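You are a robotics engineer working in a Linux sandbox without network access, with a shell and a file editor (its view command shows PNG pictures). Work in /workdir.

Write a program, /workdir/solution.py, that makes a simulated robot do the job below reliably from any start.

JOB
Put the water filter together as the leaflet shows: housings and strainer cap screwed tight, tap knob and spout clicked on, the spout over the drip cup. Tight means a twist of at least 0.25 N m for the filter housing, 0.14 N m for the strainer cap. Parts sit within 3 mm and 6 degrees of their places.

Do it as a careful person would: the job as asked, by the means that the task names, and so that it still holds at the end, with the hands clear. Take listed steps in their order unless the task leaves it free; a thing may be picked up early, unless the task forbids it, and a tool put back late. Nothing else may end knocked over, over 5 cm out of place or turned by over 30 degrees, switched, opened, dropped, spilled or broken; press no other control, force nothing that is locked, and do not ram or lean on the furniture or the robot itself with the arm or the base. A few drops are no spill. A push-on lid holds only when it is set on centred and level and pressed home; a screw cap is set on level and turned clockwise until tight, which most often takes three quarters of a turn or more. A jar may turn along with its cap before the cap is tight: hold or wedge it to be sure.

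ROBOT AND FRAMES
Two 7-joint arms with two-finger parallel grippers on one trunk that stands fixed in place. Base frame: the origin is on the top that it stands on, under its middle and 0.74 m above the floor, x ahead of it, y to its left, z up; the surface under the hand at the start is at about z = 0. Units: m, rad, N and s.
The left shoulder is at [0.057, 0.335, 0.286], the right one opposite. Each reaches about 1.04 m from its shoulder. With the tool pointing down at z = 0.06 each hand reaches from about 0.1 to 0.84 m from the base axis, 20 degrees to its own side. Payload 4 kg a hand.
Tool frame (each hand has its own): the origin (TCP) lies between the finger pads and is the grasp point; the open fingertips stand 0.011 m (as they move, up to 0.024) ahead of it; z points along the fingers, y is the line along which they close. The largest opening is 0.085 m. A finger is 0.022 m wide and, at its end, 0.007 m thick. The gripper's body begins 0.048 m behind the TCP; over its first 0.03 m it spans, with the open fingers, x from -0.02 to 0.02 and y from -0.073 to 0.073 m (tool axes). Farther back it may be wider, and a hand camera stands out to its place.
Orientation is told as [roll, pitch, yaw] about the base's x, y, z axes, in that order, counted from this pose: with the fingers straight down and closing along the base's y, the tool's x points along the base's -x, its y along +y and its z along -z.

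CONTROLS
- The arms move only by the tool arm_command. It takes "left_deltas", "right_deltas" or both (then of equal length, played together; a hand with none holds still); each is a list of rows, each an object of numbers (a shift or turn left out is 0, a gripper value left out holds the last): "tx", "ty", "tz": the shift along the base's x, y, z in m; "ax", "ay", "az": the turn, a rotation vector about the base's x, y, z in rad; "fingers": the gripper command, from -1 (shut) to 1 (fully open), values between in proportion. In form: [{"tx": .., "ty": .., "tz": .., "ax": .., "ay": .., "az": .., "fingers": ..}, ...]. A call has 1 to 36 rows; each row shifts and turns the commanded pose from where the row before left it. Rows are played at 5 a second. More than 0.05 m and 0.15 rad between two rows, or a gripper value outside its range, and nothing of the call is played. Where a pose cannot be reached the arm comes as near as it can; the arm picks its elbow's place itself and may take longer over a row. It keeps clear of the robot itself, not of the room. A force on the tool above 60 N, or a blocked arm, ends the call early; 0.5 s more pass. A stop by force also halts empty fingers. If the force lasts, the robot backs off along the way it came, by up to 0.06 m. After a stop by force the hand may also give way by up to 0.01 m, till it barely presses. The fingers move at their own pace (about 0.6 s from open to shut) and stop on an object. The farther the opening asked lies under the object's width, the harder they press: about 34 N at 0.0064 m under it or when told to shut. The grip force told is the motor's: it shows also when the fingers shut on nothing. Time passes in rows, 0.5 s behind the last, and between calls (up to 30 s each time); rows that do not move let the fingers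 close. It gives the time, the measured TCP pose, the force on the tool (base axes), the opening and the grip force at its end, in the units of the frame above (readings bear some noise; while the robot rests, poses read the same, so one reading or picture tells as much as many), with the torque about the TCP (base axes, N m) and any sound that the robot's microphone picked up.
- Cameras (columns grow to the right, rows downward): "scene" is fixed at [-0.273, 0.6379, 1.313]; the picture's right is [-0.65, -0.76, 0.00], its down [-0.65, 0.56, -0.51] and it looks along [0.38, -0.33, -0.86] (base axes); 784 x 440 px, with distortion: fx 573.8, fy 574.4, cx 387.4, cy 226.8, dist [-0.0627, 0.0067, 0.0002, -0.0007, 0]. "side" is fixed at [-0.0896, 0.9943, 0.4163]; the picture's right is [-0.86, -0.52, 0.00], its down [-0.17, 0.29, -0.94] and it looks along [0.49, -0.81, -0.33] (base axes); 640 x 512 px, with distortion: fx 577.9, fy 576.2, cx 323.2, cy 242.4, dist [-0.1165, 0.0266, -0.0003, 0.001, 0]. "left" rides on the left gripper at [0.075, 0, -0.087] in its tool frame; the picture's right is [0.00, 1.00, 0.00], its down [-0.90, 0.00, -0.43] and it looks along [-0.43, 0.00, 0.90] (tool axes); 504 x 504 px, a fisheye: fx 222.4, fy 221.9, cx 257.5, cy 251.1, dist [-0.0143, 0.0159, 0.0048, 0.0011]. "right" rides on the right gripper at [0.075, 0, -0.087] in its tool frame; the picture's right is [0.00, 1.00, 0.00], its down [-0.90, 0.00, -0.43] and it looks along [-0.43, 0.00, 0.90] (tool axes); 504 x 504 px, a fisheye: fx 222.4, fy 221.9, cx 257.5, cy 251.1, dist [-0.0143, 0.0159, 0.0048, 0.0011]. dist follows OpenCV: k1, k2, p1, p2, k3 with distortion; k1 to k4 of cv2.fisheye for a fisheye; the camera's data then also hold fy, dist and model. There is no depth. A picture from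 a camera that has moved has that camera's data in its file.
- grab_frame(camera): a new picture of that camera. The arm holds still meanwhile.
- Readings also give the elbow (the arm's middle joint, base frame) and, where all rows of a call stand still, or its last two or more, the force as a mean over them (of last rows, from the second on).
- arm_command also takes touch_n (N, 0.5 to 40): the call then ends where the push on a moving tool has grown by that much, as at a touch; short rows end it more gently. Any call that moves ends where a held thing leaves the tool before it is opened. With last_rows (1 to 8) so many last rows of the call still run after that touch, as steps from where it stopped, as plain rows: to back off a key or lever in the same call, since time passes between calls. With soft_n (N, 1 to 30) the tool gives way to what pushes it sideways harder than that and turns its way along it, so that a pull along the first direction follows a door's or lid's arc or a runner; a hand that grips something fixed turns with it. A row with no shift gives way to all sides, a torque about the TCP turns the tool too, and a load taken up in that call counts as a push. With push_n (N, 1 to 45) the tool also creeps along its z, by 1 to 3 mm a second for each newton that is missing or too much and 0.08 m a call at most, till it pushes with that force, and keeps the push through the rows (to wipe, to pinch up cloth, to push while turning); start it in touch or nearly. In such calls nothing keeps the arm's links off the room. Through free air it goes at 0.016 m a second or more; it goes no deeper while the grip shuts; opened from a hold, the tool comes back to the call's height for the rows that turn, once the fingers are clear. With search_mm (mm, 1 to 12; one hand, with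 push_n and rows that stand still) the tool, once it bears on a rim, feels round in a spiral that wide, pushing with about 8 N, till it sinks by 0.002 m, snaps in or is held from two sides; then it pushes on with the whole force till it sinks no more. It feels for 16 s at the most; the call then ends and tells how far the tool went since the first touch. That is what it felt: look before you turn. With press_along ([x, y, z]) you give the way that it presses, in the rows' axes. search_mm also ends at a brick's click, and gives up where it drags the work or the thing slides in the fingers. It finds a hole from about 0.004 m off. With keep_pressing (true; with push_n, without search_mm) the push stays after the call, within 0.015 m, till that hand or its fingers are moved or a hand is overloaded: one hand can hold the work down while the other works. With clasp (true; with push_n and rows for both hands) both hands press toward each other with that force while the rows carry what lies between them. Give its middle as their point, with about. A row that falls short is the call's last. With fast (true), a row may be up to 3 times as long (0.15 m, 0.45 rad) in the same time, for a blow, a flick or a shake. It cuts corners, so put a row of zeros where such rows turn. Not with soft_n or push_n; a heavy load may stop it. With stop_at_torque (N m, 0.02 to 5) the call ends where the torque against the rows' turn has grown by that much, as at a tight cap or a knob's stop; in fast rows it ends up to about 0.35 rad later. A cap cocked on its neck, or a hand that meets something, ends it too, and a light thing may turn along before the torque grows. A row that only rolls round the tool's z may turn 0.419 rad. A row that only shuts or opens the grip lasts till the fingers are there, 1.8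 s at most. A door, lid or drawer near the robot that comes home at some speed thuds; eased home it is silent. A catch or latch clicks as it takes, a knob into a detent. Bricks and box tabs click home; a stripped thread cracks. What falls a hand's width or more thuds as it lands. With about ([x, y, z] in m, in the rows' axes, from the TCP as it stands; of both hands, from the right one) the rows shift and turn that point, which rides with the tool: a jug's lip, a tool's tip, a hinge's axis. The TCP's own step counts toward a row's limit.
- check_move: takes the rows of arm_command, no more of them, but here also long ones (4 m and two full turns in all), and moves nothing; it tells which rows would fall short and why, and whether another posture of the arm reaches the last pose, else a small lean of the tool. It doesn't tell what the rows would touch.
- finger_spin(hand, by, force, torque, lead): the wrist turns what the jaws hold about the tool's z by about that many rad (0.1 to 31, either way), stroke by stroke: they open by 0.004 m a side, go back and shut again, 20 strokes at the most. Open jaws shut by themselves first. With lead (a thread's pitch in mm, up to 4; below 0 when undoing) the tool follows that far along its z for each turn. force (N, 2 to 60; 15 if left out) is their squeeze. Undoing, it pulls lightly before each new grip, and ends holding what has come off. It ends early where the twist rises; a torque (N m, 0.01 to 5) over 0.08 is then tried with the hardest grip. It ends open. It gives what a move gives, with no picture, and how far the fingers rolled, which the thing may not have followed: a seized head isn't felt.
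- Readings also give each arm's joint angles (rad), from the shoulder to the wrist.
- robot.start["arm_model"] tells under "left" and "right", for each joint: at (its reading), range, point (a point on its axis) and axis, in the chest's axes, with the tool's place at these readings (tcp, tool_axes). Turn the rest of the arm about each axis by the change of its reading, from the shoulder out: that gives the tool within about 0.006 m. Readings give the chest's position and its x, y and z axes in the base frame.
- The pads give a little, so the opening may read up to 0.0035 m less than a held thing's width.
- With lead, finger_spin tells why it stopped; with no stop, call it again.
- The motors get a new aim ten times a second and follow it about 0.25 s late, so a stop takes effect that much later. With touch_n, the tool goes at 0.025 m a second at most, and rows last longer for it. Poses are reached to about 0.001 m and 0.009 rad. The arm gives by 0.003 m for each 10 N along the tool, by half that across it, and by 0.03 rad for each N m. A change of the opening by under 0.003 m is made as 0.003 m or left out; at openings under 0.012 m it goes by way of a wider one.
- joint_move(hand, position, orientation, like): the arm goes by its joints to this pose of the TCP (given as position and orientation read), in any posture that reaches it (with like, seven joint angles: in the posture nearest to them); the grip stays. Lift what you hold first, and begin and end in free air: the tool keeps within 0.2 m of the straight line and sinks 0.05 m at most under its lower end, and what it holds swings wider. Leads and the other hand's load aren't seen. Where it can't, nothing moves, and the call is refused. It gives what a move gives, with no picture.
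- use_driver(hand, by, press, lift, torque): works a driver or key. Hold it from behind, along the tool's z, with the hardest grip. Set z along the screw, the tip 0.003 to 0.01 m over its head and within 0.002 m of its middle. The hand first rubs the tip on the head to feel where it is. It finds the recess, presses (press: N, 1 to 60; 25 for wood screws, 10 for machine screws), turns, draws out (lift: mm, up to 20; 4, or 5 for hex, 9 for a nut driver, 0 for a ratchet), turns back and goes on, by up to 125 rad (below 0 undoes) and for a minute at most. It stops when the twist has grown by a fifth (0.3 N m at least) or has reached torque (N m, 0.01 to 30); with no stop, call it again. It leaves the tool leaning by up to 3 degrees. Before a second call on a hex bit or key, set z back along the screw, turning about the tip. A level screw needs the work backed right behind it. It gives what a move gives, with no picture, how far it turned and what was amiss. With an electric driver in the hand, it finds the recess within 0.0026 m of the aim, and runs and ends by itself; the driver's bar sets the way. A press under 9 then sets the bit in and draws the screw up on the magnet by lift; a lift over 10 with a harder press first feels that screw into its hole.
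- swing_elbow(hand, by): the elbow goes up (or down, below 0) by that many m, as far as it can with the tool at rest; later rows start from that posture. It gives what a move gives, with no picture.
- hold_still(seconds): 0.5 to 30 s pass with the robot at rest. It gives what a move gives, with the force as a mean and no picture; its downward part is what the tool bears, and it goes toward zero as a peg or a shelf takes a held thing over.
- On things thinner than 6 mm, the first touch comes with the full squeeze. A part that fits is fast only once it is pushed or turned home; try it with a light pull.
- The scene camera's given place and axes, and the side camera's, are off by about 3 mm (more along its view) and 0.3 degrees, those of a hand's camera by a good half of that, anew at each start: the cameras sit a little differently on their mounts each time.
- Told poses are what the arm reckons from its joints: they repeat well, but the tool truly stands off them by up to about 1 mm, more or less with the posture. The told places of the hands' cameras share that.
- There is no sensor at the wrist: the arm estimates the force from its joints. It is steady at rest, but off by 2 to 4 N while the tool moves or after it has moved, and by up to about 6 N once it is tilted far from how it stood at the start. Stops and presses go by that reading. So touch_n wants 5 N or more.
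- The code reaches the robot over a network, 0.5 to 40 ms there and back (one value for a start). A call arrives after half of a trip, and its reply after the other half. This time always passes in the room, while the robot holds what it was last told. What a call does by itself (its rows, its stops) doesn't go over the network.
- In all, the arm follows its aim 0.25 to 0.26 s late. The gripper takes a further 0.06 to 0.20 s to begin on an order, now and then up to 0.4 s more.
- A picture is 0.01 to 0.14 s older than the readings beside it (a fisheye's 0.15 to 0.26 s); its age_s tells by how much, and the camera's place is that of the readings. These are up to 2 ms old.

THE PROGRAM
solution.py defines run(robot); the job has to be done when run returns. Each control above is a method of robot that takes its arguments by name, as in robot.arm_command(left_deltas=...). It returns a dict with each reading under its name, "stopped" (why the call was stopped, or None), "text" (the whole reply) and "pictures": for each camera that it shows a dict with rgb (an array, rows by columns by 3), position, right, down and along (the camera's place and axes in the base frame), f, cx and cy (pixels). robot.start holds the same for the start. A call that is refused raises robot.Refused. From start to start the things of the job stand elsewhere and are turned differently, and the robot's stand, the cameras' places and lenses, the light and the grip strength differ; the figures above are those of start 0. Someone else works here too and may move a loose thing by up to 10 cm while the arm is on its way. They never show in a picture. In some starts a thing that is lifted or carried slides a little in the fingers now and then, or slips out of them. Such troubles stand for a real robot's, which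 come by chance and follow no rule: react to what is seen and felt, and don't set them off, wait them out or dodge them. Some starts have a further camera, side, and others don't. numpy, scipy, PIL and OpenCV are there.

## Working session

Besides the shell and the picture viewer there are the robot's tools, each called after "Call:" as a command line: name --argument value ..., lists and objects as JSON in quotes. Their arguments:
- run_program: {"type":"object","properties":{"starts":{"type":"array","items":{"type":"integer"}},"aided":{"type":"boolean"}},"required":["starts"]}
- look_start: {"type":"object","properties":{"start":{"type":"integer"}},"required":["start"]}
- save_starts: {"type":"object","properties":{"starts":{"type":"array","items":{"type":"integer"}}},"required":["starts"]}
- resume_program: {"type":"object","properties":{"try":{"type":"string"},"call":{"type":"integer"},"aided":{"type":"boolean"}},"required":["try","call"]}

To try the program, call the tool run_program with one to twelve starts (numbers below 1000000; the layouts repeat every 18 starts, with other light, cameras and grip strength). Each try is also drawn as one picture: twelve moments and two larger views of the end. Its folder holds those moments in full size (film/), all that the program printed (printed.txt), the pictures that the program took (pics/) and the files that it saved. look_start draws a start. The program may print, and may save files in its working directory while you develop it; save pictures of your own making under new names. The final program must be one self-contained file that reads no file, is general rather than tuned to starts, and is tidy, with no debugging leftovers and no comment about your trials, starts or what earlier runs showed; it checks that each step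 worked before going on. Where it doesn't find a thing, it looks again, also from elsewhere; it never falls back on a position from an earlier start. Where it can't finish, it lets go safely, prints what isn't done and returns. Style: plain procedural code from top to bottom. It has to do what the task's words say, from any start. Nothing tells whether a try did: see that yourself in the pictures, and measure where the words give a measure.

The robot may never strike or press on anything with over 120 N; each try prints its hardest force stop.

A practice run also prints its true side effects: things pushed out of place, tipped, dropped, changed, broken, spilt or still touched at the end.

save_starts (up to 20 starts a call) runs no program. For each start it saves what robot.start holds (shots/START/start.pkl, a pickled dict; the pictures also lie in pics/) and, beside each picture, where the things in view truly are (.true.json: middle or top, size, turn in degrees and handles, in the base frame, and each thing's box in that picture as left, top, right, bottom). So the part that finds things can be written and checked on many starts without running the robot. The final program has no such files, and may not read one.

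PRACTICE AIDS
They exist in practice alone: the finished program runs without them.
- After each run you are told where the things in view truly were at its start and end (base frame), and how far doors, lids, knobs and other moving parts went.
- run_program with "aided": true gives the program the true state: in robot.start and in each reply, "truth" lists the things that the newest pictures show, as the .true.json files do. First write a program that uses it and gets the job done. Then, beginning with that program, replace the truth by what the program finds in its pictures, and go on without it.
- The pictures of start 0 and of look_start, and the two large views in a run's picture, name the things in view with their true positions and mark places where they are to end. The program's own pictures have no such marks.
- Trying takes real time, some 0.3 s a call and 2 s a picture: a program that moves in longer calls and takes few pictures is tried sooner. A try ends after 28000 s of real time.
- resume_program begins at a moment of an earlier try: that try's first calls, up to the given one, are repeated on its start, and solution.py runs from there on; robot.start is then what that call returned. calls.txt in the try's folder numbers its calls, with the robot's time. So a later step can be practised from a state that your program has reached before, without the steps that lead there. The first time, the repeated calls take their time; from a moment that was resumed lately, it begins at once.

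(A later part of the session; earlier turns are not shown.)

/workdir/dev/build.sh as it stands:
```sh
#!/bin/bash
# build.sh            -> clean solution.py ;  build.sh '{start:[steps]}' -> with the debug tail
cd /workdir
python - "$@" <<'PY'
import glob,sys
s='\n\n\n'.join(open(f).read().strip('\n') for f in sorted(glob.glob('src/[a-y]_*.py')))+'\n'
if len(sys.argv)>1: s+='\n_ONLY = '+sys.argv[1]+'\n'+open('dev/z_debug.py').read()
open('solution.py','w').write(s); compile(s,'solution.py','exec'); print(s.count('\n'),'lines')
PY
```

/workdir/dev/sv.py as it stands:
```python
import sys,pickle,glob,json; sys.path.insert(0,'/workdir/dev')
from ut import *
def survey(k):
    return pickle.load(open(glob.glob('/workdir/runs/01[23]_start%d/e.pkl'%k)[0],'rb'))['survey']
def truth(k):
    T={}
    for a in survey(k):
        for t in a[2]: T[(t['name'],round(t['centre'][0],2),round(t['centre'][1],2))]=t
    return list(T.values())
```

```bash
cd /workdir; dev/build.sh; cat dev/t2.py; cat dev/off.py; cat dev/t20.py; cat dev/t44.py; cat /tmp/t20_before.txt | head -60
```

```text
1796 lines
# offline survey on the recorded 12-view surveys
__name__='x'; exec(open('/workdir/dev/off.py').read())
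np.set_printoptions(precision=1,suppress=True,linewidth=200)
def centre(t): return carry(t['pose'],[(0,0,.029)])[0] if t['kind']=='base' else carry(t['pose'],[(-.037,0,.068)])[0] if t['kind']=='spout' else t['pose'][:3,3]
LOOKOUTS[1]=[]
worst={}
for k in [int(a) for a in sys.argv[1:]] or range(18):
    setup(k); V=views_of(k); it=iter(V); W.update(things=[],gone=[],hand='left',table=None)
    width=lambda h:0; travel=lambda h,T:True; look=lambda h:next(it)
    t0=time.time(); survey(); s='#%d %.0fs'%(k,time.time()-t0); tr=truth(k)
    for t in W['things']:
        same=[u for u in tr if NAME.get(u['name'],u['name'])==t['kind']]
        if t['kind'] in('rails','leaflet','tray') or not same: continue
        u=min(same,key=lambda u:np.linalg.norm(centre(t)-u['centre'])); e=(centre(t)-u['centre'])*1000; tl=np.degrees(np.arccos(min(1,abs(t['pose'][2,2]))))
        bad=np.linalg.norm(e)>3.5 or abs(tl-u['tilt'])>5
        if t['kind']=='housing' and u['centre'][2]<.029 and t['pose'][:3,2]@true_pose(u)['pose'][:3,2]<.9: s+=' FLIP'
        if bad: s+=' BAD %s %s tilt %.0f/%d m%.2f'%(t['kind'],e,tl,u['tilt'],t['match'])
        else: worst.setdefault(t['kind'],[]).append(t['match'])
    print(s,'missing',[kd for kd in SEARCH_ORDER if missing(kd)],'trays',len(things_of('tray')),flush=True)
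for kd,m in worst.items(): print(kd,np.sort(m)[:4]*100,np.median(m).round(2))
import sys,pickle,time; sys.path.insert(0,'/workdir/dev')
from sv import survey as load_survey, truth, save, grid
import glob
for f in sorted(glob.glob('/workdir/src/[a-y]_*.py')): exec(compile(open(f).read(),f,'exec'))
NAME={'sealing ring':'ring','filter housing':'housing','mesh strainer':'strainer','strainer cap':'cap','tap knob':'knob','drip cup':'cup','water filter base':'base','water filter leaflet':'leaflet','cartridge tray':'tray','spout tray':'tray'}
def true_pose(t):
    kind=NAME.get(t['name'],t['name']); c=np.array(t['centre']); y=np.radians(t['yaw'])
    if kind=='base': T=pose((*c[:2],0),spin(Z,y))
    elif kind=='tray': T=pose((*c[:2],0),spin(Z,y+np.pi/2))
    elif kind=='leaflet': T=pose((*c[:2],0),spin(Z,y+np.pi/2))@pose((-.0965,0,0))
    elif kind=='spout': T=pose((*c[:2],.004),spin(Z,y+np.pi/2))@pose((.040,0,0),spin(Y,-.035))
    elif t['tilt']>60: T=pose(c,spin(Z,y)@spin(Y,np.pi/2))
    else: T=pose(c)
    return dict(kind=kind,pose=T)
def setup(k):
    W.clear(); load_arms(pickle.load(open('/workdir/shots/%d/start.pkl'%k,'rb'))); W['mount']={h:np.eye(4) for h in HANDS}
def views_of(k):
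    return [make_view(p,HANDS[i//6],r) for i,(p,r,_) in enumerate(load_survey(k))]
def rgb_of(v,dim=True):
    im=v['image'][...,:3].astype(float); m=1-v['image'][...,3:]/255
    if dim: im=im*(1-.5*m)+m*np.array([60,0,60])
    return np.clip(im,0,255).astype(np.uint8)
def overlay(v,things,zoom=2,at=None,size=60,others=(),dim=True):
    im=rgb_of(v,dim); o=np.zeros(2)
    if at is not None:
        c=project(v,np.array(at,float)); o=np.round(c)-size; im=cv2.warpAffine(im,np.array([[1,0,-o[0]],[0,1,-o[1]]],float),(2*size,2*size))
    im=cv2.resize(im,None,fx=zoom,fy=zoom,interpolation=cv2.INTER_CUBIC)
    for t in things:
        P,out,px,off,cl=edges(t,v,2,others)
        for uv,c in zip((project(v,P)-o+.5)*zoom-.5,cl):
            cv2.circle(im,(int(uv[0]*16),int(uv[1]*16)),16,(255,255,0) if c>.4 else (255,0,255),-1,16,4)
    return im

def load_look(run,n,restore=True):
    pic,hand,rd,state,tr=pickle.load(open('/workdir/runs/%s/looks/%03d.pkl'%(run,n),'rb'))
    pic['rgb']=cv2.imdecode(pic['rgb'],1)
    if restore: W.clear(); W.update(state); W['now']=rd
    v=make_view(pic,hand,rd); v['truth']=tr; v['now']=rd; v['state']=state; return v
def n_looks(run): return len(glob.glob('/workdir/runs/%s/looks/*.pkl'%run))
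# offline: post-drop surveys of run 020 (first 12 views), then the close looks
__name__='x'; exec(open('/workdir/dev/off.py').read())
import re
np.set_printoptions(precision=0,suppress=True,linewidth=200)
def centre(t): return carry(t['pose'],[(0,0,.029)])[0] if t['kind']=='base' else carry(t['pose'],[(-.037,0,.068)])[0] if t['kind']=='spout' else t['pose'][:3,3]
def marks(run):
    L=open('/workdir/runs/%s/log.txt'%run).read()
    return int(re.search(r'AFTER (\d+)',L).group(1)),int(re.search(r'CLOSE (\d+)',L).group(1))
def load(k):
    run='020_start%d'%k; a,c=marks(run); C=[load_look(run,i) for i in range(c,n_looks(run))]
    V=[load_look(run,i) for i in range(a+11,a-1,-1)][::-1]
    tr={}
    for v in V+C[:1]:
        for t in v['truth']: tr[(t['name'],*np.round(t['centre'],2))]=t
    return V,C,list(tr.values())
def judge(t,tr):
    same=[u for u in tr if NAME.get(u['name'],u['name'])==t['kind']]
    if not same: return ' %s:ghost(m%.2f)'%(t['kind'][:4],t['match'])
    u=min(same,key=lambda u:np.linalg.norm(centre(t)-u['centre'])); e=(centre(t)-u['centre'])*1000; tl=np.degrees(np.arccos(np.clip(t['pose'][2,2],-1,1)))
    d=abs(tl-u['tilt'])
    if 'either_way' in KINDS[t['kind']]: d=min(d,abs(180-tl-u['tilt']))
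    if np.linalg.norm(e)>(6 if t['kind']=='spout' else 4) or d>7: return ' %s:%s/%.0f:%d/m%.2f'%(t['kind'][:4],e,tl,u['tilt'],t['match'])
    return ''
KS=[0,1,3,4,5,6,7,9,10,11,13,14]
if sys.argv[0].endswith('t20.py'):
  LOOKOUTS[1]=[]
  for k in [int(a) for a in sys.argv[1:]] or KS:
    V,C,tr=load(k); it=iter(V); W['hand']=V[0]['hand']; W['gone']=[]
    width=lambda h:0; travel=lambda h,T:True; look=lambda h:next(it)
    t0=time.time(); survey(); s='#%d %.0fs'%(k,time.time()-t0)
    for t in loose_parts(): s+=judge(t,tr)
    print(s,'| spout m%.2f'%sum(t['match'] for t in things_of('spout')),'missing',[kd[:4] for kd in SEARCH_ORDER if missing(kd)],flush=True)
# post-drop views of the spout in run 022
__name__='x'; exec(open('/workdir/dev/off.py').read())
import re
def case(k,run='022'):
    run='%s_start%d'%(run,k); L=open('/workdir/runs/%s/log.txt'%run).read(); i=L.index('FORCED DROP'); j=L.index('<survey',i) if '<survey' in L[i:] else len(L)
    ns=[int(x) for x in re.findall(r'LOOK (\d+)',L[L.index('>put_aside',i):j])]
    V=[load_look(run,n) for n in ns[::-1]][::-1]; t=[t for v in V for t in v['truth'] if t['name']=='spout'][-1]
    return V,t
if sys.argv[0].endswith('t44.py'):
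    ims=[]
    for k in [int(a) for a in sys.argv[1:]]:
        V,t=case(k); p=np.array(t['centre']); print(k,len(V),t)
        for v in views_near(V,p)[:3]:
            im=overlay(v,[],2,p,85,dim=False); cv2.putText(im,str(k),(2,14),0,.5,(255,255,0)); ims.append(im)
    save('/workdir/dev/a.png',grid(ims,6))
#0 22s | spout m0.53 missing []
#1 20s cap:[1. 1. 0.]/82:89/m0.59 | spout m0.66 missing []
#3 70s stra:[1077. -128.  743.]/90:90/m0.28 | spout m0.47 missing ['cap', 'cup']
#4 25s spou:[ 3. -5.  6.]/87:86/m0.40 stra:[-8.  2.  8.]/0:90/m0.47 | spout m0.40 missing []
#5 29s stra:[ 5.  0. -4.]/90:100/m0.59 spou:[-68. 310.   5.]/2:98/m0.28 | spout m0.28 missing []
#6 22s | spout m0.53 missing []
#7 11s stra:[-1. -7.  8.]/0:90/m0.52 | spout m0.45 missing []
#9 29s spou:[-35. -45.  34.]/2:63/m0.31 | spout m0.31 missing []
#10 31s cup:[ 1. -2. -5.]/0:12/m0.53 stra:[-76. 331. -40.]/90:180/m0.42 carb:[-0.  1. -5.]/89:100/m0.62 | spout m0.63 missing ['ring']
#11 56s spou:[  5. -13. -24.]/92:114/m0.30 | spout m0.30 missing ['hous']
#13 23s | spout m0.59 missing []
#14 14s | spout m0.49 missing []
```

```bash
cd /workdir; (timeout 560 python dev/t2.py > /tmp/t2_now.txt 2>&1 &) ; timeout 560 python dev/t20.py > /tmp/t20_now.txt 2>&1; sleep 5; cat /tmp/t2_now.txt /tmp/t20_now.txt
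```

```text
#0 28s missing [] trays 2
#1 28s missing [] trays 2
#2 27s missing [] trays 2
#3 26s missing [] trays 2
#4 25s FLIP missing [] trays 2
#5 24s missing [] trays 2
#6 24s missing [] trays 2
#7 23s missing [] trays 2
#8 23s missing [] trays 2
#9 24s missing [] trays 2
#10 25s missing [] trays 2
#11 25s missing [] trays 2
#12 25s missing [] trays 2
#0 22s | spout m0.53 missing []
#1 14s cap:[1. 1. 0.]/82:89/m0.59 | spout m0.66 missing []
#3 71s stra:[1077. -128.  743.]/90:90/m0.28 | spout m0.47 missing ['cap', 'cup']
#4 23s spou:[ 3. -5.  6.]/87:86/m0.40 stra:[-8.  2.  8.]/0:90/m0.47 | spout m0.40 missing []
#5 30s stra:[ 5.  0. -4.]/90:100/m0.59 spou:[ 29.  20. -23.]/92:98/m0.31 | spout m0.31 missing []
#6 22s | spout m0.53 missing []
#7 10s stra:[-1. -7.  8.]/0:90/m0.52 | spout m0.45 missing []
#9 26s spou:[-35. -45.  34.]/2:63/m0.31 | spout m0.31 missing []
#10 29s cup:[ 1. -2. -5.]/0:12/m0.53 stra:[-76. 331. -40.]/90:180/m0.42 carb:[-0.  1. -5.]/89:100/m0.62 | spout m0.63 missing ['ring']
#11 58s spou:[  5. -13. -24.]/92:114/m0.30 | spout m0.30 missing ['hous']
#13 24s | spout m0.59 missing []
#14 13s | spout m0.49 missing []
```

```bash
cd /workdir; cat /tmp/t2_now.txt | tail -18; dev/build.sh "{'limit':2800}"; ls runs | tail -14
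```

```text
#0 28s missing [] trays 2
#1 28s missing [] trays 2
#2 27s missing [] trays 2
#3 26s missing [] trays 2
#4 25s FLIP missing [] trays 2
#5 24s missing [] trays 2
#6 24s missing [] trays 2
#7 23s missing [] trays 2
#8 23s missing [] trays 2
#9 24s missing [] trays 2
#10 25s missing [] trays 2
#11 25s missing [] trays 2
#12 25s missing [] trays 2
#13 25s missing [] trays 2
2002 lines
022_start6
022_start7
023_start18
023_start20
023_start21
023_start24
023_start25
023_start26
023_start28
023_start29
023_start31
023_start32
023_start34
023_start35
```

Call:
run_program --starts '[31,32,35,26,19,22,23,27,33,30,38,52]' --aided true

```text
start 31: the program ran to its end; ended at 1389 s after 766 calls; force stops 0; side effects: none; picture: runs/024_start31/film.png
truly, at the start (base frame, m): water filter base middle [0.342, -0.174, 0.029], turned -91.0 degrees; sealing ring middle [0.22, 0.201, 0.015], turned -92.0 degrees; sediment cartridge middle [0.294, 0.094, 0.052], turned 7.0 degrees; sealing ring middle [0.218, 0.113, 0.015], turned -92.0 degrees; carbon cartridge middle [0.226, -0.584, 0.052], turned -151.0 degrees; sealing ring middle [0.25, -0.465, 0.015], turned -90.0 degrees; mineral cartridge middle [0.411, 0.145, 0.052], turned -172.0 degrees; mesh strainer middle [0.249, 0.035, 0.02], turned 19.0 degrees; drip cup middle [0.598, -0.448, 0.012], turned 55.0 degrees; filter housing middle [0.451, 0.291, 0.027], turned -11.0 degrees; filter housing middle [0.139, -0.115, 0.027], turned -4.0 degrees; filter housing middle [0.388, -0.687, 0.027], turned 164.0 degrees; strainer cap middle [0.516, 0.143, 0.015], turned 35.0 degrees; spout middle [0.403, -0.58, 0.071], turned -90.0 degrees; tap knob middle [0.285, -0.521, 0.015], turned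 1.0 degrees; water filter leaflet middle [0.606, -0.186, 0.133], turned -90.0 degrees
truly, at the end (base frame, m): water filter base middle [0.343, -0.174, 0.029], turned -91.0 degrees; sealing ring middle [0.377, -0.055, 0.039], turned -153.0 degrees; sediment cartridge middle [0.378, -0.055, 0.084], turned -14.0 degrees; sealing ring middle [0.376, -0.135, 0.038], turned -35.0 degrees; carbon cartridge middle [0.377, -0.135, 0.084], turned -61.0 degrees; sealing ring middle [0.375, -0.216, 0.039], turned 24.0 degrees; mineral cartridge middle [0.375, -0.215, 0.084], turned 158.0 degrees; mesh strainer middle [0.295, -0.054, 0.052], turned -61.0 degrees; drip cup middle [0.302, -0.303, 0.048], turned 75.0 degrees; filter housing middle [0.376, -0.215, 0.094], turned -39.0 degrees; filter housing middle [0.378, -0.055, 0.094], turned 168.0 degrees; filter housing middle [0.377, -0.135, 0.094], turned -70.0 degrees; strainer cap middle [0.295, -0.054, 0.058], turned -82.0 degrees; spout middle [0.345, -0.303, 0.104], turned -94.0 degrees; tap knob middle [0.292, -0.214, 0.05], turned -150.0 degrees
The water filter is put together.
sim 1389 s, cpu 74 s, 170 MB, 766 calls

start 32: the program ran to its end; ended at 1379 s after 749 calls; force stops 0; side effects: none; picture: runs/024_start32/film.png
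truly, at the start (base frame, m): water filter base middle [0.268, -0.213, 0.029], turned 74.0 degrees; sealing ring middle [0.193, 0.196, 0.015], turned -98.0 degrees; sediment cartridge middle [0.274, 0.109, 0.052], turned -98.0 degrees; sealing ring middle [0.181, 0.109, 0.015], turned -98.0 degrees; carbon cartridge middle [0.078, -0.439, 0.048], turned -49.0 degrees; sealing ring middle [0.23, -0.497, 0.015], turned -93.0 degrees; mineral cartridge middle [0.325, 0.342, 0.048], turned 110.0 degrees; mesh strainer middle [0.236, 0.023, 0.02], turned -131.0 degrees; drip cup middle [0.268, -0.62, 0.016], turned -118.0 degrees; filter housing middle [0.534, 0.135, 0.027], turned 60.0 degrees; filter housing middle [0.366, 0.116, 0.031], turned -129.0 degrees; filter housing middle [0.382, -0.558, 0.031], turned -168.0 degrees; strainer cap middle [0.372, 0.012, 0.019], turned -143.0 degrees; spout middle [0.375, -0.621, 0.071], turned -93.0 degrees; tap knob middle [0.328, -0.539, 0.015], turned -27.0 degrees; cartridge tray middle [0.275, 0.114, 0.006], turned -98.0 degrees
truly, at the end (base frame, m): water filter base middle [0.267, -0.213, 0.029], turned 73.0 degrees; sealing ring middle [0.245, -0.164, 0.039], turned -135.0 degrees; sediment cartridge middle [0.2, -0.318, 0.084], turned 16.0 degrees; sealing ring middle [0.2, -0.317, 0.038], turned 85.0 degrees; carbon cartridge middle [0.222, -0.241, 0.084], turned 54.0 degrees; sealing ring middle [0.223, -0.242, 0.039], turned 21.0 degrees; mineral cartridge middle [0.246, -0.164, 0.084], turned 73.0 degrees; mesh strainer middle [0.281, -0.342, 0.052], turned 162.0 degrees; drip cup middle [0.341, -0.1, 0.048], turned -25.0 degrees; filter housing middle [0.246, -0.165, 0.094], turned 68.0 degrees; filter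 housing middle [0.223, -0.241, 0.094], turned 66.0 degrees; filter housing middle [0.199, -0.318, 0.094], turned 9.0 degrees; strainer cap middle [0.28, -0.342, 0.058], turned 96.0 degrees; spout middle [0.328, 0.036, 0.013], turned 76.0 degrees; tap knob middle [0.326, -0.189, 0.05], turned -34.0 degrees
The water filter is put together.
sim 1379 s, cpu 61 s, 173 MB, 749 calls

start 35: the program ran to its end; ended at 1473 s after 792 calls; force stops 0; side effects: none; picture: runs/024_start35/film.png
truly, at the start (base frame, m): water filter base middle [0.254, -0.192, 0.029], turned 100.0 degrees; sealing ring middle [0.2, 0.21, 0.015], turned -90.0 degrees; sediment cartridge middle [0.305, 0.105, 0.052], turned 75.0 degrees; sealing ring middle [0.2, 0.122, 0.015], turned -90.0 degrees; carbon cartridge middle [0.05, -0.603, 0.048], turned -119.0 degrees; sealing ring middle [0.2, -0.465, 0.015], turned -90.0 degrees; mineral cartridge middle [0.068, 0.048, 0.048], turned -93.0 degrees; mesh strainer middle [0.059, -0.129, 0.016], turned 74.0 degrees; drip cup middle [0.1, -0.431, 0.012], turned -22.0 degrees; filter housing middle [0.489, 0.161, 0.027], turned -125.0 degrees; filter housing middle [0.374, 0.064, 0.031], turned 179.0 degrees; filter housing middle [0.547, -0.534, 0.027], turned 95.0 degrees; strainer cap middle [0.307, 0.331, 0.015], turned -50.0 degrees; spout middle [0.353, -0.58, 0.071], turned -90.0 degrees; tap knob middle [0.261, -0.551, 0.015], turned -4.0 degrees; water filter leaflet middle [0.542, -0.19, 0.133], turned -90.0 degrees
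truly, at the end (base frame, m): water filter base middle [0.253, -0.192, 0.029], turned 100.0 degrees; sealing ring middle [0.213, -0.158, 0.038], turned -94.0 degrees; sediment cartridge middle [0.239, -0.317, 0.084], turned 135.0 degrees; sealing ring middle [0.239, -0.315, 0.039], turned 38.0 degrees; carbon cartridge middle [0.226, -0.238, 0.084], turned 7.0 degrees; sealing ring middle [0.227, -0.237, 0.039], turned -141.0 degrees; mineral cartridge middle [0.212, -0.159, 0.084], turned -112.0 degrees; mesh strainer middle [0.322, -0.302, 0.052], turned 94.0 degrees; drip cup middle [0.267, -0.058, 0.048], turned 96.0 degrees; filter housing middle [0.226, -0.237, 0.094], turned 57.0 degrees; filter housing middle [0.24, -0.316, 0.094], turned -18.0 degrees; filter housing middle [0.212, -0.158, 0.094], turned 138.0 degrees; strainer cap middle [0.323, -0.302, 0.058], turned 5.0 degrees; spout middle [0.226, -0.063, 0.104], turned 102.0 degrees; tap knob middle [0.295, -0.144, 0.05], turned -174.0 degrees
The water filter is put together.
sim 1473 s, cpu 69 s, 169 MB, 792 calls

start 26: the program ran to its end; ended at 1525 s after 801 calls; force stops 0; side effects: none; picture: runs/024_start26/film.png
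truly, at the start (base frame, m): water filter base middle [0.352, -0.013, 0.029], turned -91.0 degrees; sealing ring middle [0.25, 0.36, 0.015], turned -90.0 degrees; sediment cartridge middle [0.348, 0.297, 0.052], turned -104.0 degrees; sealing ring middle [0.25, 0.272, 0.015], turned -90.0 degrees; carbon cartridge middle [0.548, -0.328, 0.048], turned -166.0 degrees; sealing ring middle [0.25, -0.315, 0.015], turned -90.0 degrees; mineral cartridge middle [0.602, 0.31, 0.048], turned 40.0 degrees; mesh strainer middle [0.297, 0.201, 0.02], turned 171.0 degrees; drip cup middle [0.149, -0.263, 0.012], turned 48.0 degrees; filter housing middle [0.424, 0.292, 0.031], turned -178.0 degrees; filter housing middle [0.397, 0.433, 0.027], turned 0.0 degrees; filter housing middle [0.409, -0.394, 0.031], turned -88.0 degrees; strainer cap middle [0.2, -0.11, 0.015], turned 86.0 degrees; spout middle [0.403, -0.43, 0.071], turned -90.0 degrees; tap knob middle [0.342, -0.332, 0.015], turned -74.0 degrees; water filter leaflet middle [0.6, -0.04, 0.133], turned -89.0 degrees
truly, at the end (base frame, m): water filter base middle [0.353, -0.013, 0.029], turned -91.0 degrees; sealing ring middle [0.388, 0.026, 0.039], turned 158.0 degrees; sediment cartridge middle [0.389, 0.107, 0.084], turned -125.0 degrees; sealing ring middle [0.389, 0.106, 0.038], turned -49.0 degrees; carbon cartridge middle [0.387, 0.027, 0.084], turned -118.0 degrees; sealing ring middle [0.385, -0.053, 0.038], turned -121.0 degrees; mineral cartridge middle [0.386, -0.054, 0.084], turned -11.0 degrees; mesh strainer middle [0.306, 0.108, 0.052], turned 140.0 degrees; drip cup middle [0.312, -0.142, 0.048], turned -3.0 degrees; filter housing middle [0.387, 0.027, 0.094], turned 48.0 degrees; filter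 housing middle [0.389, 0.107, 0.094], turned -151.0 degrees; filter housing middle [0.386, -0.053, 0.094], turned -176.0 degrees; strainer cap middle [0.305, 0.108, 0.058], turned -159.0 degrees; spout middle [0.355, -0.142, 0.104], turned -92.0 degrees; tap knob middle [0.302, -0.052, 0.05], turned 25.0 degrees
The water filter is put together.
sim 1525 s, cpu 77 s, 171 MB, 801 calls

start 19: the program ran to its end; ended at 1956 s after 1063 calls; force stops 0; side effects: none; picture: runs/024_start19/film.png
truly, at the start (base frame, m): water filter base middle [0.35, 0.067, 0.029], turned -92.0 degrees; sealing ring middle [0.248, 0.452, 0.015], turned -93.0 degrees; sediment cartridge middle [0.312, 0.388, 0.052], turned 48.0 degrees; sealing ring middle [0.243, 0.364, 0.015], turned -93.0 degrees; carbon cartridge middle [0.285, -0.382, 0.052], turned 104.0 degrees; sealing ring middle [0.256, -0.239, 0.015], turned -89.0 degrees; mineral cartridge middle [0.19, 0.547, 0.048], turned 38.0 degrees; mesh strainer middle [0.173, 0.455, 0.008], turned -114.0 degrees; drip cup middle [0.176, -0.005, 0.012], turned -17.0 degrees; filter housing middle [0.295, 0.579, 0.027], turned 141.0 degrees; filter housing middle [0.58, 0.353, 0.027], turned 75.0 degrees; filter housing middle [0.153, -0.177, 0.027], turned -89.0 degrees; strainer cap middle [0.176, 0.138, 0.015], turned -67.0 degrees; spout middle [0.411, -0.351, 0.071], turned -89.0 degrees; tap knob middle [0.328, -0.282, 0.015], turned 17.0 degrees; water filter leaflet middle [0.592, 0.06, 0.133], turned -90.0 degrees
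truly, at the end (base frame, m): water filter base middle [0.349, 0.067, 0.029], turned -92.0 degrees; sealing ring middle [0.383, 0.026, 0.038], turned 176.0 degrees; sediment cartridge middle [0.387, 0.186, 0.084], turned 16.0 degrees; sealing ring middle [0.385, 0.186, 0.039], turned -34.0 degrees; carbon cartridge middle [0.385, 0.106, 0.084], turned 155.0 degrees; mineral cartridge middle [0.382, 0.026, 0.084], turned -63.0 degrees; mesh strainer middle [0.302, 0.188, 0.052], turned -43.0 degrees; drip cup middle [0.31, -0.059, 0.051], turned -82.0 degrees; filter housing middle [0.384, 0.106, 0.094], turned -112.0 degrees; filter housing middle [0.386, 0.186, 0.094], turned 84.0 degrees; filter housing middle [0.382, 0.026, 0.094], turned 127.0 degrees; strainer cap middle [0.302, 0.188, 0.058], turned -14.0 degrees; spout middle [0.349, -0.182, 0.017], turned 93.0 degrees; tap knob middle [0.298, 0.028, 0.05], turned 104.0 degrees
The water filter is put together.
sim 1956 s, cpu 101 s, 170 MB, 1063 calls

start 22: the program ran to its end; ended at 2127 s after 1164 calls; force stops 0; side effects: none; picture: runs/024_start22/film.png
truly, at the start (base frame, m): water filter base middle [0.287, -0.172, 0.029], turned -88.0 degrees; sealing ring middle [0.193, 0.249, 0.015], turned -91.0 degrees; sediment cartridge middle [0.284, 0.172, 0.052], turned -91.0 degrees; sealing ring middle [0.191, 0.161, 0.015], turned -91.0 degrees; carbon cartridge middle [0.213, -0.635, 0.052], turned 150.0 degrees; sealing ring middle [0.175, -0.502, 0.015], turned -87.0 degrees; mineral cartridge middle [0.108, -0.032, 0.048], turned 41.0 degrees; mesh strainer middle [0.521, 0.227, 0.016], turned 33.0 degrees; drip cup middle [0.557, -0.558, 0.012], turned 136.0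 degrees; filter housing middle [0.282, 0.347, 0.027], turned 170.0 degrees; filter housing middle [0.323, 0.256, 0.031], turned 153.0 degrees; filter housing middle [0.357, -0.541, 0.031], turned -171.0 degrees; strainer cap middle [0.162, -0.123, 0.015], turned 49.0 degrees; spout middle [0.334, -0.608, 0.071], turned -87.0 degrees; tap knob middle [0.263, -0.508, 0.015], turned -161.0 degrees; water filter leaflet middle [0.516, -0.204, 0.133], turned -89.0 degrees
truly, at the end (base frame, m): water filter base middle [0.287, -0.172, 0.029], turned -88.0 degrees; sediment cartridge middle [0.318, -0.051, 0.084], turned -114.0 degrees; carbon cartridge middle [0.32, -0.132, 0.084], turned -108.0 degrees; mineral cartridge middle [0.321, -0.21, 0.084], turned 73.0 degrees; mesh strainer middle [0.234, -0.053, 0.052], turned -107.0 degrees; drip cup middle [0.252, -0.302, 0.048], turned -147.0 degrees; filter housing middle [0.32, -0.131, 0.094], turned -56.0 degrees; filter housing middle [0.318, -0.051, 0.094], turned 170.0 degrees; filter housing middle [0.322, -0.211, 0.094], turned -50.0 degrees; strainer cap middle [0.234, -0.053, 0.058], turned -61.0 degrees; spout middle [0.368, -0.278, 0.027], turned -169.0 degrees; tap knob middle [0.238, -0.213, 0.05], turned -43.0 degrees
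Not fitted: spout
sim 2127 s, cpu 120 s, 195 MB, 1164 calls

start 23: the program ran to its end; ended at 1758 s after 1002 calls; force stops 0; side effects: none; picture: runs/024_start23/film.png
truly, at the start (base frame, m): water filter base middle [0.342, -0.14, 0.029], turned -90.0 degrees; sealing ring middle [0.25, 0.26, 0.015], turned -90.0 degrees; sediment cartridge middle [0.354, 0.216, 0.052], turned 34.0 degrees; sealing ring middle [0.25, 0.172, 0.015], turned -90.0 degrees; carbon cartridge middle [0.187, -0.337, 0.048], turned -14.0 degrees; sealing ring middle [0.258, -0.449, 0.015], turned -91.0 degrees; mineral cartridge middle [0.087, 0.029, 0.048], turned 20.0 degrees; mesh strainer middle [0.552, 0.222, 0.016], turned 22.0 degrees; drip cup middle [0.166, -0.228, 0.012], turned -89.0 degrees; filter housing middle [0.156, -0.06, 0.027], turned 177.0 degrees; filter housing middle [0.406, 0.225, 0.031], turned -143.0 degrees; filter housing middle [0.438, -0.48, 0.031], turned -177.0 degrees; strainer cap middle [0.451, 0.131, 0.019], turned 32.0 degrees; spout middle [0.409, -0.567, 0.071], turned -91.0 degrees; tap knob middle [0.361, -0.505, 0.015], turned -114.0 degrees; cartridge tray middle [0.342, 0.19, 0.006], turned -90.0 degrees
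truly, at the end (base frame, m): water filter base middle [0.342, -0.139, 0.029], turned -90.0 degrees; sealing ring middle [0.376, -0.018, 0.038], turned 153.0 degrees; sediment cartridge middle [0.377, -0.019, 0.084], turned 4.0 degrees; sealing ring middle [0.377, -0.1, 0.038], turned 90.0 degrees; carbon cartridge middle [0.377, -0.098, 0.084], turned 175.0 degrees; sealing ring middle [0.377, -0.179, 0.039], turned -119.0 degrees; mineral cartridge middle [0.377, -0.18, 0.084], turned -71.0 degrees; mesh strainer middle [0.293, -0.019, 0.052], turned -106.0 degrees; drip cup middle [0.304, -0.269, 0.048], turned -81.0 degrees; filter housing middle [0.376, -0.179, 0.094], turned -85.0 degrees; filter housing middle [0.377, -0.099, 0.094], turned 91.0 degrees; filter housing middle [0.377, -0.019, 0.094], turned 144.0 degrees; strainer cap middle [0.293, -0.019, 0.058], turned -86.0 degrees; spout middle [0.346, -0.27, 0.104], turned -90.0 degrees; tap knob middle [0.292, -0.179, 0.05], turned -35.0 degrees
The water filter is put together.
sim 1758 s, cpu 78 s, 174 MB, 1002 calls

start 27: the program ran to its end; ended at 1789 s after 1010 calls; force stops 0; side effects: none; picture: runs/024_start27/film.png
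truly, at the start (base frame, m): water filter base middle [0.337, -0.166, 0.029], turned 91.0 degrees; sealing ring middle [0.25, 0.26, 0.015], turned -90.0 degrees; sediment cartridge middle [0.327, 0.168, 0.052], turned 170.0 degrees; sealing ring middle [0.25, 0.172, 0.015], turned -90.0 degrees; carbon cartridge middle [0.176, -0.253, 0.048], turned -171.0 degrees; sealing ring middle [0.25, -0.415, 0.015], turned -90.0 degrees; mineral cartridge middle [0.502, 0.229, 0.048], turned 78.0 degrees; mesh strainer middle [0.342, 0.039, 0.016], turned 174.0 degrees; drip cup middle [0.236, -0.495, 0.016], turned 31.0 degrees; filter housing middle [0.373, 0.372, 0.027], turned -167.0 degrees; filter housing middle [0.146, 0.026, 0.027], turned 112.0 degrees; filter housing middle [0.521, -0.643, 0.027], turned -56.0 degrees; strainer cap middle [0.173, -0.159, 0.015], turned -117.0 degrees; spout middle [0.403, -0.53, 0.071], turned -90.0 degrees; tap knob middle [0.342, -0.47, 0.015], turned -90.0 degrees; cartridge tray middle [0.342, 0.19, 0.006], turned -90.0 degrees
truly, at the end (base frame, m): water filter base middle [0.336, -0.165, 0.029], turned 90.0 degrees; sealing ring middle [0.301, -0.285, 0.039], turned 8.0 degrees; sediment cartridge middle [0.302, -0.285, 0.084], turned 119.0 degrees; sealing ring middle [0.301, -0.204, 0.039], turned 180.0 degrees; carbon cartridge middle [0.302, -0.205, 0.084], turned 150.0 degrees; sealing ring middle [0.303, -0.125, 0.039], turned 111.0 degrees; mineral cartridge middle [0.302, -0.124, 0.084], turned 28.0 degrees; mesh strainer middle [0.387, -0.284, 0.052], turned 135.0 degrees; drip cup middle [0.374, -0.035, 0.048], turned 170.0 degrees; filter housing middle [0.302, -0.285, 0.094], turned -62.0 degrees;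 filter housing middle [0.302, -0.125, 0.094], turned 133.0 degrees; filter housing middle [0.302, -0.205, 0.094], turned 69.0 degrees; strainer cap middle [0.386, -0.285, 0.058], turned 175.0 degrees; spout middle [0.331, -0.036, 0.104], turned 88.0 degrees; tap knob middle [0.386, -0.125, 0.05], turned -119.0 degrees
The water filter is put together.
sim 1789 s, cpu 87 s, 171 MB, 1010 calls

start 33: the program ran to its end; ended at 1533 s after 854 calls; force stops 0; side effects: none; picture: runs/024_start33/film.png
truly, at the start (base frame, m): water filter base middle [0.302, -0.152, 0.029], turned -56.0 degrees; sealing ring middle [0.25, 0.26, 0.015], turned -90.0 degrees; sediment cartridge middle [0.342, 0.184, 0.052], turned -90.0 degrees; sealing ring middle [0.25, 0.172, 0.015], turned -90.0 degrees; carbon cartridge middle [0.541, -0.389, 0.048], turned -47.0 degrees; sealing ring middle [0.25, -0.415, 0.015], turned -90.0 degrees; mineral cartridge middle [0.525, 0.216, 0.048], turned 50.0 degrees; mesh strainer middle [0.526, 0.124, 0.016], turned -124.0 degrees; drip cup middle [0.132, -0.453, 0.012], turned -137.0 degrees; filter housing middle [0.341, 0.226, 0.03], turned -82.0 degrees; filter housing middle [0.451, 0.125, 0.057], turned 16.0 degrees; filter housing middle [0.432, -0.41, 0.057], turned -90.0 degrees; strainer cap middle [0.063, 0.071, 0.015], turned 144.0 degrees; spout middle [0.403, -0.53, 0.071], turned -90.0 degrees; tap knob middle [0.313, -0.477, 0.015], turned 167.0 degrees; water filter leaflet middle [0.6, -0.126, 0.133], turned -90.0 degrees
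truly, at the end (base frame, m): water filter base middle [0.302, -0.152, 0.029], turned -57.0 degrees; sealing ring middle [0.264, -0.032, 0.039], turned 174.0 degrees; sediment cartridge middle [0.264, -0.033, 0.084], turned -117.0 degrees; sealing ring middle [0.352, -0.166, 0.039], turned -174.0 degrees; carbon cartridge middle [0.309, -0.099, 0.084], turned 76.0 degrees; sealing ring middle [0.307, -0.099, 0.038], turned 153.0 degrees; mineral cartridge middle [0.352, -0.166, 0.084], turned 3.0 degrees; mesh strainer middle [0.194, -0.08, 0.052], turned -150.0 degrees; drip cup middle [0.343, -0.282, 0.048], turned -145.0 degrees; filter housing middle [0.353, -0.166, 0.094], turned 100.0 degrees; filter housing middle [0.264, -0.033, 0.094], turned -17.0 degrees; filter housing middle [0.308, -0.099, 0.094], turned -48.0 degrees; strainer cap middle [0.194, -0.079, 0.058], turned -148.0 degrees; spout middle [0.378, -0.258, 0.104], turned -56.0 degrees; tap knob middle [0.282, -0.212, 0.05], turned -139.0 degrees
The water filter is put together.
sim 1533 s, cpu 70 s, 171 MB, 854 calls

start 30: the program ran to its end; ended at 1888 s after 1101 calls; force stops 0; side effects: none; picture: runs/024_start30/film.png
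truly, at the start (base frame, m): water filter base middle [0.342, -0.14, 0.029], turned -90.0 degrees; sealing ring middle [0.25, 0.26, 0.015], turned -90.0 degrees; sediment cartridge middle [0.321, 0.172, 0.052], turned -88.0 degrees; sealing ring middle [0.25, 0.172, 0.015], turned -90.0 degrees; carbon cartridge middle [0.457, -0.299, 0.048], turned -178.0 degrees; sealing ring middle [0.214, -0.469, 0.015], turned -80.0 degrees; mineral cartridge middle [0.426, 0.112, 0.052], turned -31.0 degrees; mesh strainer middle [0.087, 0.104, 0.016], turned 129.0 degrees; drip cup middle [0.404, -0.435, 0.016], turned 22.0 degrees; filter housing middle [0.562, 0.169, 0.027], turned 74.0 degrees; filter housing middle [0.166, -0.057, 0.027], turned 143.0 degrees; filter housing middle [0.173, -0.298, 0.027], turned 81.0 degrees; strainer cap middle [0.115, 0.045, 0.015], turned -132.0 degrees; spout middle [0.385, -0.555, 0.071], turned -80.0 degrees; tap knob middle [0.353, -0.514, 0.015], turned 115.0 degrees; water filter leaflet middle [0.592, -0.14, 0.133], turned -90.0 degrees
truly, at the end (base frame, m): water filter base middle [0.343, -0.14, 0.029], turned -90.0 degrees; sealing ring middle [0.378, -0.021, 0.039], turned -71.0 degrees; sediment cartridge middle [0.377, -0.02, 0.084], turned -108.0 degrees; sealing ring middle [0.377, -0.1, 0.039], turned -78.0 degrees; carbon cartridge middle [0.376, -0.1, 0.084], turned -139.0 degrees; sealing ring middle [0.376, -0.18, 0.038], turned -77.0 degrees; mineral cartridge middle [0.377, -0.181, 0.084], turned -61.0 degrees; mesh strainer middle [0.293, -0.02, 0.052], turned 91.0 degrees; drip cup middle [0.304, -0.271, 0.048], turned 52.0 degrees; filter housing middle [0.377, -0.02, 0.094], turned -7.0 degrees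; filter housing middle [0.377, -0.1, 0.094], turned -109.0 degrees; filter housing middle [0.377, -0.18, 0.094], turned -102.0 degrees; strainer cap middle [0.293, -0.02, 0.058], turned -72.0 degrees; spout middle [0.347, -0.271, 0.104], turned -89.0 degrees; tap knob middle [0.293, -0.18, 0.05], turned 175.0 degrees
The water filter is put together.
sim 1888 s, cpu 136 s, 202 MB, 1101 calls

start 38: the program ran to its end; ended at 782 s after 431 calls; force stops 0; side effects: none; picture: runs/024_start38/film.png
truly, at the start (base frame, m): water filter base middle [0.342, -0.14, 0.029], turned -90.0 degrees; sealing ring middle [0.25, 0.26, 0.015], turned -90.0 degrees; sediment cartridge middle [0.359, 0.172, 0.052], turned 175.0 degrees; sealing ring middle [0.25, 0.172, 0.015], turned -90.0 degrees; carbon cartridge middle [0.261, -0.502, 0.052], turned 32.0 degrees; sealing ring middle [0.25, -0.415, 0.015], turned -90.0 degrees; mineral cartridge middle [0.314, 0.349, 0.048], turned 74.0 degrees; mesh strainer middle [0.326, 0.118, 0.02], turned 24.0 degrees; drip cup middle [0.159, -0.601, 0.012], turned -8.0 degrees; filter housing middle [0.533, 0.216, 0.027], turned -101.0 degrees; filter housing middle [0.199, -0.027, 0.027], turned -103.0 degrees; filter housing middle [0.174, -0.223, 0.027], turned 111.0 degrees; strainer cap middle [0.582, 0.334, 0.015], turned 52.0 degrees; spout middle [0.403, -0.53, 0.071], turned -90.0 degrees; tap knob middle [0.333, -0.411, 0.015], turned -100.0 degrees; water filter leaflet middle [0.604, -0.091, 0.133], turned -91.0 degrees
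truly, at the end (base frame, m): water filter base middle [0.342, -0.14, 0.029], turned -90.0 degrees; sealing ring middle [0.377, -0.02, 0.039], turned -63.0 degrees; sediment cartridge middle [0.359, 0.172, 0.052], turned 175.0 degrees; sealing ring middle [0.294, -0.139, 0.039], turned 151.0 degrees; carbon cartridge middle [0.261, -0.502, 0.052], turned 32.0 degrees; sealing ring middle [0.25, -0.415, 0.015], turned -90.0 degrees; mineral cartridge middle [0.314, 0.349, 0.048], turned 74.0 degrees; mesh strainer middle [0.326, 0.118, 0.02], turned 24.0 degrees; drip cup middle [0.159, -0.601, 0.012], turned -8.0 degrees; filter housing middle [0.533, 0.216, 0.027], turned -101.0 degrees; filter housing middle [0.199, -0.027, 0.027], turned -103.0 degrees; filter housing middle [0.174, -0.223, 0.027], turned 111.0 degrees; strainer cap middle [0.582, 0.334, 0.015], turned 52.0 degrees; spout middle [0.403, -0.53, 0.071], turned -90.0 degrees; tap knob middle [0.333, -0.411, 0.015], turned -100.0 degrees
Not fitted: sealing ring 2, sealing ring 3, sediment cartridge, carbon cartridge, mineral cartridge, housing 1, housing 2, housing 3, mesh strainer, strainer cap, tap knob, drip cup, spout
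sim 782 s, cpu 90 s, 171 MB, 431 calls

start 52: the program ran to its end; ended at 1472 s after 806 calls; force stops 0; side effects: none; picture: runs/024_start52/film.png
truly, at the start (base frame, m): water filter base middle [0.296, -0.166, 0.029], turned -84.0 degrees; sealing ring middle [0.2, 0.21, 0.015], turned -90.0 degrees; sediment cartridge middle [0.292, 0.135, 0.052], turned -90.0 degrees; sealing ring middle [0.2, 0.122, 0.015], turned -90.0 degrees; carbon cartridge middle [0.186, -0.671, 0.048], turned 164.0 degrees; sealing ring middle [0.194, -0.43, 0.015], turned -96.0 degrees; mineral cartridge middle [0.069, 0.212, 0.048], turned 90.0 degrees; mesh strainer middle [0.172, -0.103, 0.016], turned -5.0 degrees; drip cup middle [0.356, -0.67, 0.012], turned -171.0 degrees; filter housing middle [0.42, 0.312, 0.027], turned 159.0 degrees; filter housing middle [0.379, 0.191, 0.031], turned -86.0 degrees; filter housing middle [0.501, -0.497, 0.027], turned 67.0 degrees; strainer cap middle [0.555, 0.184, 0.015], turned 100.0 degrees; spout middle [0.334, -0.56, 0.071], turned -96.0 degrees; tap knob middle [0.262, -0.49, 0.015], turned 177.0 degrees; water filter leaflet middle [0.551, -0.134, 0.133], turned -89.0 degrees
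truly, at the end (base frame, m): water filter base middle [0.298, -0.166, 0.029], turned -84.0 degrees; sealing ring middle [0.328, -0.124, 0.039], turned -84.0 degrees; sediment cartridge middle [0.319, -0.044, 0.084], turned -104.0 degrees; sealing ring middle [0.32, -0.044, 0.039], turned 126.0 degrees; carbon cartridge middle [0.329, -0.123, 0.084], turned -90.0 degrees; sealing ring middle [0.336, -0.202, 0.038], turned -145.0 degrees; mineral cartridge middle [0.336, -0.203, 0.084], turned -113.0 degrees; mesh strainer middle [0.236, -0.053, 0.052], turned -67.0 degrees; drip cup middle [0.274, -0.3, 0.048], turned -115.0 degrees; filter housing middle [0.336, -0.203, 0.094], turned -74.0 degrees; filter housing middle [0.319, -0.044, 0.094], turned -176.0 degrees; filter housing middle [0.328, -0.123, 0.094], turned -91.0 degrees; strainer cap middle [0.236, -0.052, 0.058], turned 173.0 degrees; spout middle [0.315, -0.295, 0.104], turned -84.0 degrees; tap knob middle [0.252, -0.211, 0.05], turned -126.0 degrees
The water filter is put together.
sim 1472 s, cpu 87 s, 177 MB, 806 calls
```

```bash
cd /workdir; cat dev/lg.sh dev/ev.sh; grep -n ">advance 13" runs/024_start32/log.txt; W=210 dev/lg.sh 024_start32 1270 1400
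```

```text
#!/bin/bash
# lg.sh RUN [from] [to] : compact log
grep -v "joint .*Tz [-0-9.]* w [-0-9.]*  $\|<route (\|LOOK" runs/$1/log.txt | awk -v a=${2:-0} -v b=${3:-99999} '/^ *[0-9]+\.[0-9] /{t=$1} t>=a && t<=b' | sed 's/ 1x\[0. 0. 0. 0. 0. 0.\]/ grip/; s/STOP: stopped in row \([0-9]*\) ([a-z]* hand): /STOP\1 /; s/the force on the tool changed.*/touch/; s/the torque grew.*/torque/; s/  */ /g; s/arm_c //' | cut -c1-${W:-190}
#!/bin/bash
# ev.sh RUN : notable events
grep -v "advance\|calibrate_hand\|<route (\|LOOK" runs/$1/log.txt | grep "left the\|<pick False\|>put_aside\|>find_again\|>find_base_again\|<plan_nudge\|REFUSED\|<set_down False\|<screw False\|>survey\|<follow_parts [a-z]\|<put False\|<route None\|<find_parts (.*@\|<press_ring False\|<click_home False\|sits False\|follow_base False\|FORCED\|Traceback" | awk '$1>100' | sed 's/  */ /g; s/arm_c //; s/joint_move REFUSED/REFUSED/' | cut -c1-${W:-150}
1009:1261.0 >advance 13
1022:1268.8 >advance 13
1035:1273.2 >advance 13
1102:1351.2 >advance 13
1271.3 #686 r grip -> [ 431.8 -627.6 173.2] F [-1.7 1.6 -1.4] Tz -0.20 w 34.3 
1272.4 <follow_parts None spou@[ 381. -622. 75.] err [ 6.3 -1.1 4.2] tilt 25.8/2 m0.48 
1273.2 #689 r 1x[0. 0. 0.8 0. 0. 0. ] -> [ 431.8 -627.5 174.4] F [-1.2 1.6 -1.7] Tz -0.03 w 34.3 
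1273.2 <pick False 
1273.2 <advance True 
1273.2 >advance 13
1273.2 <plan_move (0.5962,right,<[ 431.6 -625.7 94.4] 26deg>,0.01,None) 
1273.2 >pick spou right <[ 431.6 -625.7 94.4] 26deg> 0.01
1273.2 >calibrate_hand right
1273.2 <calibrate_hand None True [-0.2 -0.7 1. ] [ 1.4 -1. -0.4] 
1276.1 #691 r grip -> [ 453.2 -627.7 171.6] F [-1.9 0.3 -2.3] Tz -0.15 w 34.3 
1277.1 <follow_parts None spou@[ 379. -621. 75.] err [3.7 0.4 3.6] tilt 22.5/2 m0.39 
1278.9 #694 r 6x[ -6.6 -0.8 -28.7 -0.5 -3. -2.3] -> [ 446.2 -628.5 142.8] F [-1.3 1.6 -1.3] Tz -0.15 w 34.3 
1281.5 #695 r 10x[-18.6 2.5 -46.1 -0. -0.3 0. ] {'touch_n': 7} -> [ 427.7 -626.8 96. ] F [-1.9 1.8 0.2] Tz -0.09 w 34.3 
1282.6 #696 r grip -> [ 427.7 -626.4 97.3] F [-1.5 2.4 -0.3] Tz 0.00 w 10.0 
1284.1 #697 r 5x[ 0. -0.4 23.7 0.3 0.4 0. ] {'touch_n': 12} -> [ 427.8 -627. 120.9] F [-2.4 1.3 -3. ] Tz -0.25 w 10.0 
1286.1 #698 r 7x[ -0.1 0.2 131.9 0.1 -0. 0. ] -> [ 427.2 -626.6 251.9] F [-0.8 1.2 -3. ] Tz -0.39 w 10.0 
1286.1 <pick True 
1286.1 >put spou right <[264.5 -76.4 38.1] 0deg> <[130. 42. 37.5] 0deg>
1292.9 <follow_load None spou@[300. -88. 218.] err [-1.3 -0.6 4.9] tilt 0.1/24 m0.31 
1292.9 <follow_base True base@[ 268. -212. 29.] err [1.1 0.7 0.1] tilt 0.0/0 yaw 73.5/73.0 m0.60 
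1294.1 #703 r 1x[ 0.3 0.9 -0.5 0.1 0. 0.6] -> [264.8 -75.6 256.1] F [-0.2 0.8 -2.2] Tz 0.05 w 10.0 
1298.0 #704 r 17x[ -0.5 0.2 -83.8 0.1 -0.1 0.1] {'touch_n': 7} -> [264.2 -75.2 172.7] F [ 0.6 0.9 -2.5] Tz 0.18 w 10.0 
1299.0 <follow_base False base@[ 268. -212. 29.] err [1.1 0.7 0.1] tilt 0.0/0 yaw 73.5/73.0 m0.34 
1300.3 #707 r 3x[-0. -0.2 83.1 -0.2 0.2 -0.4] -> [264.7 -75.7 256.6] F [-1.6 0.8 -3.1] Tz -0.14 w 10.0 
1300.3 >find_base_again right
1323.2 <find_base_again True 
1332.4 <follow_load None spou@[301. -87. 218.] err [-1.4 -0.4 5.1] tilt 0.2/24 m0.27 
1332.4 <follow_base True base@[ 268. -213. 29.] err [1. 0.4 0.1] tilt 0.0/0 yaw 73.7/73.0 m0.63 
1333.6 #723 r 1x[-0.8 0.5 0. 0. 0.2 0.7] -> [263.9 -75.4 256.6] F [ 0.5 0.1 -1.9] Tz -0.02 w 10.0 
1337.6 #724 r 17x[ 0. -0.3 -84.3 -0. 0.1 0. ] {'touch_n': 7} -> [263.6 -75.4 171.6] F [ 0.4 0.1 -2. ] Tz 0.10 w 10.0 
1338.6 <follow_base True base@[ 267. -213. 29.] err [0.2 0.3 0.1] tilt 0.0/0 yaw 73.2/73.0 m0.31 
1339.4 #727 r 1x[ 0.4 -0.4 0.5 -0.1 -0.2 -0.4] -> [264.6 -76.2 172.6] F [ 0.6 0. -2.4] Tz 0.06 w 10.0 
1339.4 >set_down right <[264.1 -75.7 144.3] 0deg> 0.004 0.008 True
1341.2 #728 r 6x[ -0.5 0.5 -22.3 -0.1 -0.3 0.1] {'touch_n': 7} -> [263.6 -75. 149.7] F [ 1.3 1.6 -1.3] Tz -0.01 w 10.0 
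1342.7 #729 r 5x[ 0.5 -0.7 -9.4 0.3 0.1 0.1] {'touch_n': 6} -> [264.6 -75.7 140.6] F [ 0.1 2.1 -1.8] Tz 0.25 w 10.0 
1342.7 <set_down True 
1342.7 >click_home right
1344.4 #730 r 6x[0. 0. 0. 0. 0. 0.] {'push_n': 24, 'press_along': [0, 0, -1]} -> [269.2 -75.3 127.9] F [ 7.3 -3.4 19.2] Tz -0.05 w 10.0 
1346.2 #731 r 6x[0. 0. 0. 0. 0. 0.] {'push_n': 32, 'press_along': [0, 0, -1]} -> [270.3 -74.9 115.8] F [ 9.7 -4.2 27.9] Tz 0.06 w 10.0 
1347.1 #732 r 8x[0. 0. 8. 0. 0. 0.] {'touch_n': 8} -> [270.1 -75.4 115.8] F [-0.1 2. -2.2] Tz -0.08 w 10.0 STOP2 touch
1347.1 <click_home True 
1348.2 #733 r grip -> [270.1 -75.7 115.4] F [ 0. 2.4 -3.3] Tz -0.08 w 33.5 
1349.5 #734 r 4x[-0.5 0. 20. 0. 0. 0. ] {'touch_n': 12} -> [270.2 -75.8 135.7] F [-1.3 1.7 -3.3] Tz 0.05 w 33.5 
1350.3 #735 r 1x[-1.3 0.1 29.7 -0.1 0. -0. ] -> [268.7 -74.7 165.7] F [-1.7 1.3 -3.7] Tz -0.16 w 33.5 
1351.2 #736 r 1x[ 0.2 -1. 8.3 -0.2 0.2 -0. ] -> [268.8 -76.2 173.9] F [-0.5 0.4 -3.4] Tz -0.03 w 33.5 
1351.2 <put True [cpu 1.9]
1351.2 <advance True [cpu 2.5]
1351.2 >advance 13
1351.2 >finish spou 13
1352.2 <follow_base True base@[ 267. -213. 29.] err [0.2 0.1 0.2] tilt 0.0/0 yaw 73.0/73.0 m0.58 
1352.2 <finish None 
1352.2 <advance True 
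1371.9 >check_seats (view,view,view)
1371.9 <sits True cup@[ 342. -100. 48.] err [0.6 0.3 0.2] tilt 0.0/0 m0.78 
1371.9 <check_seats None 
```

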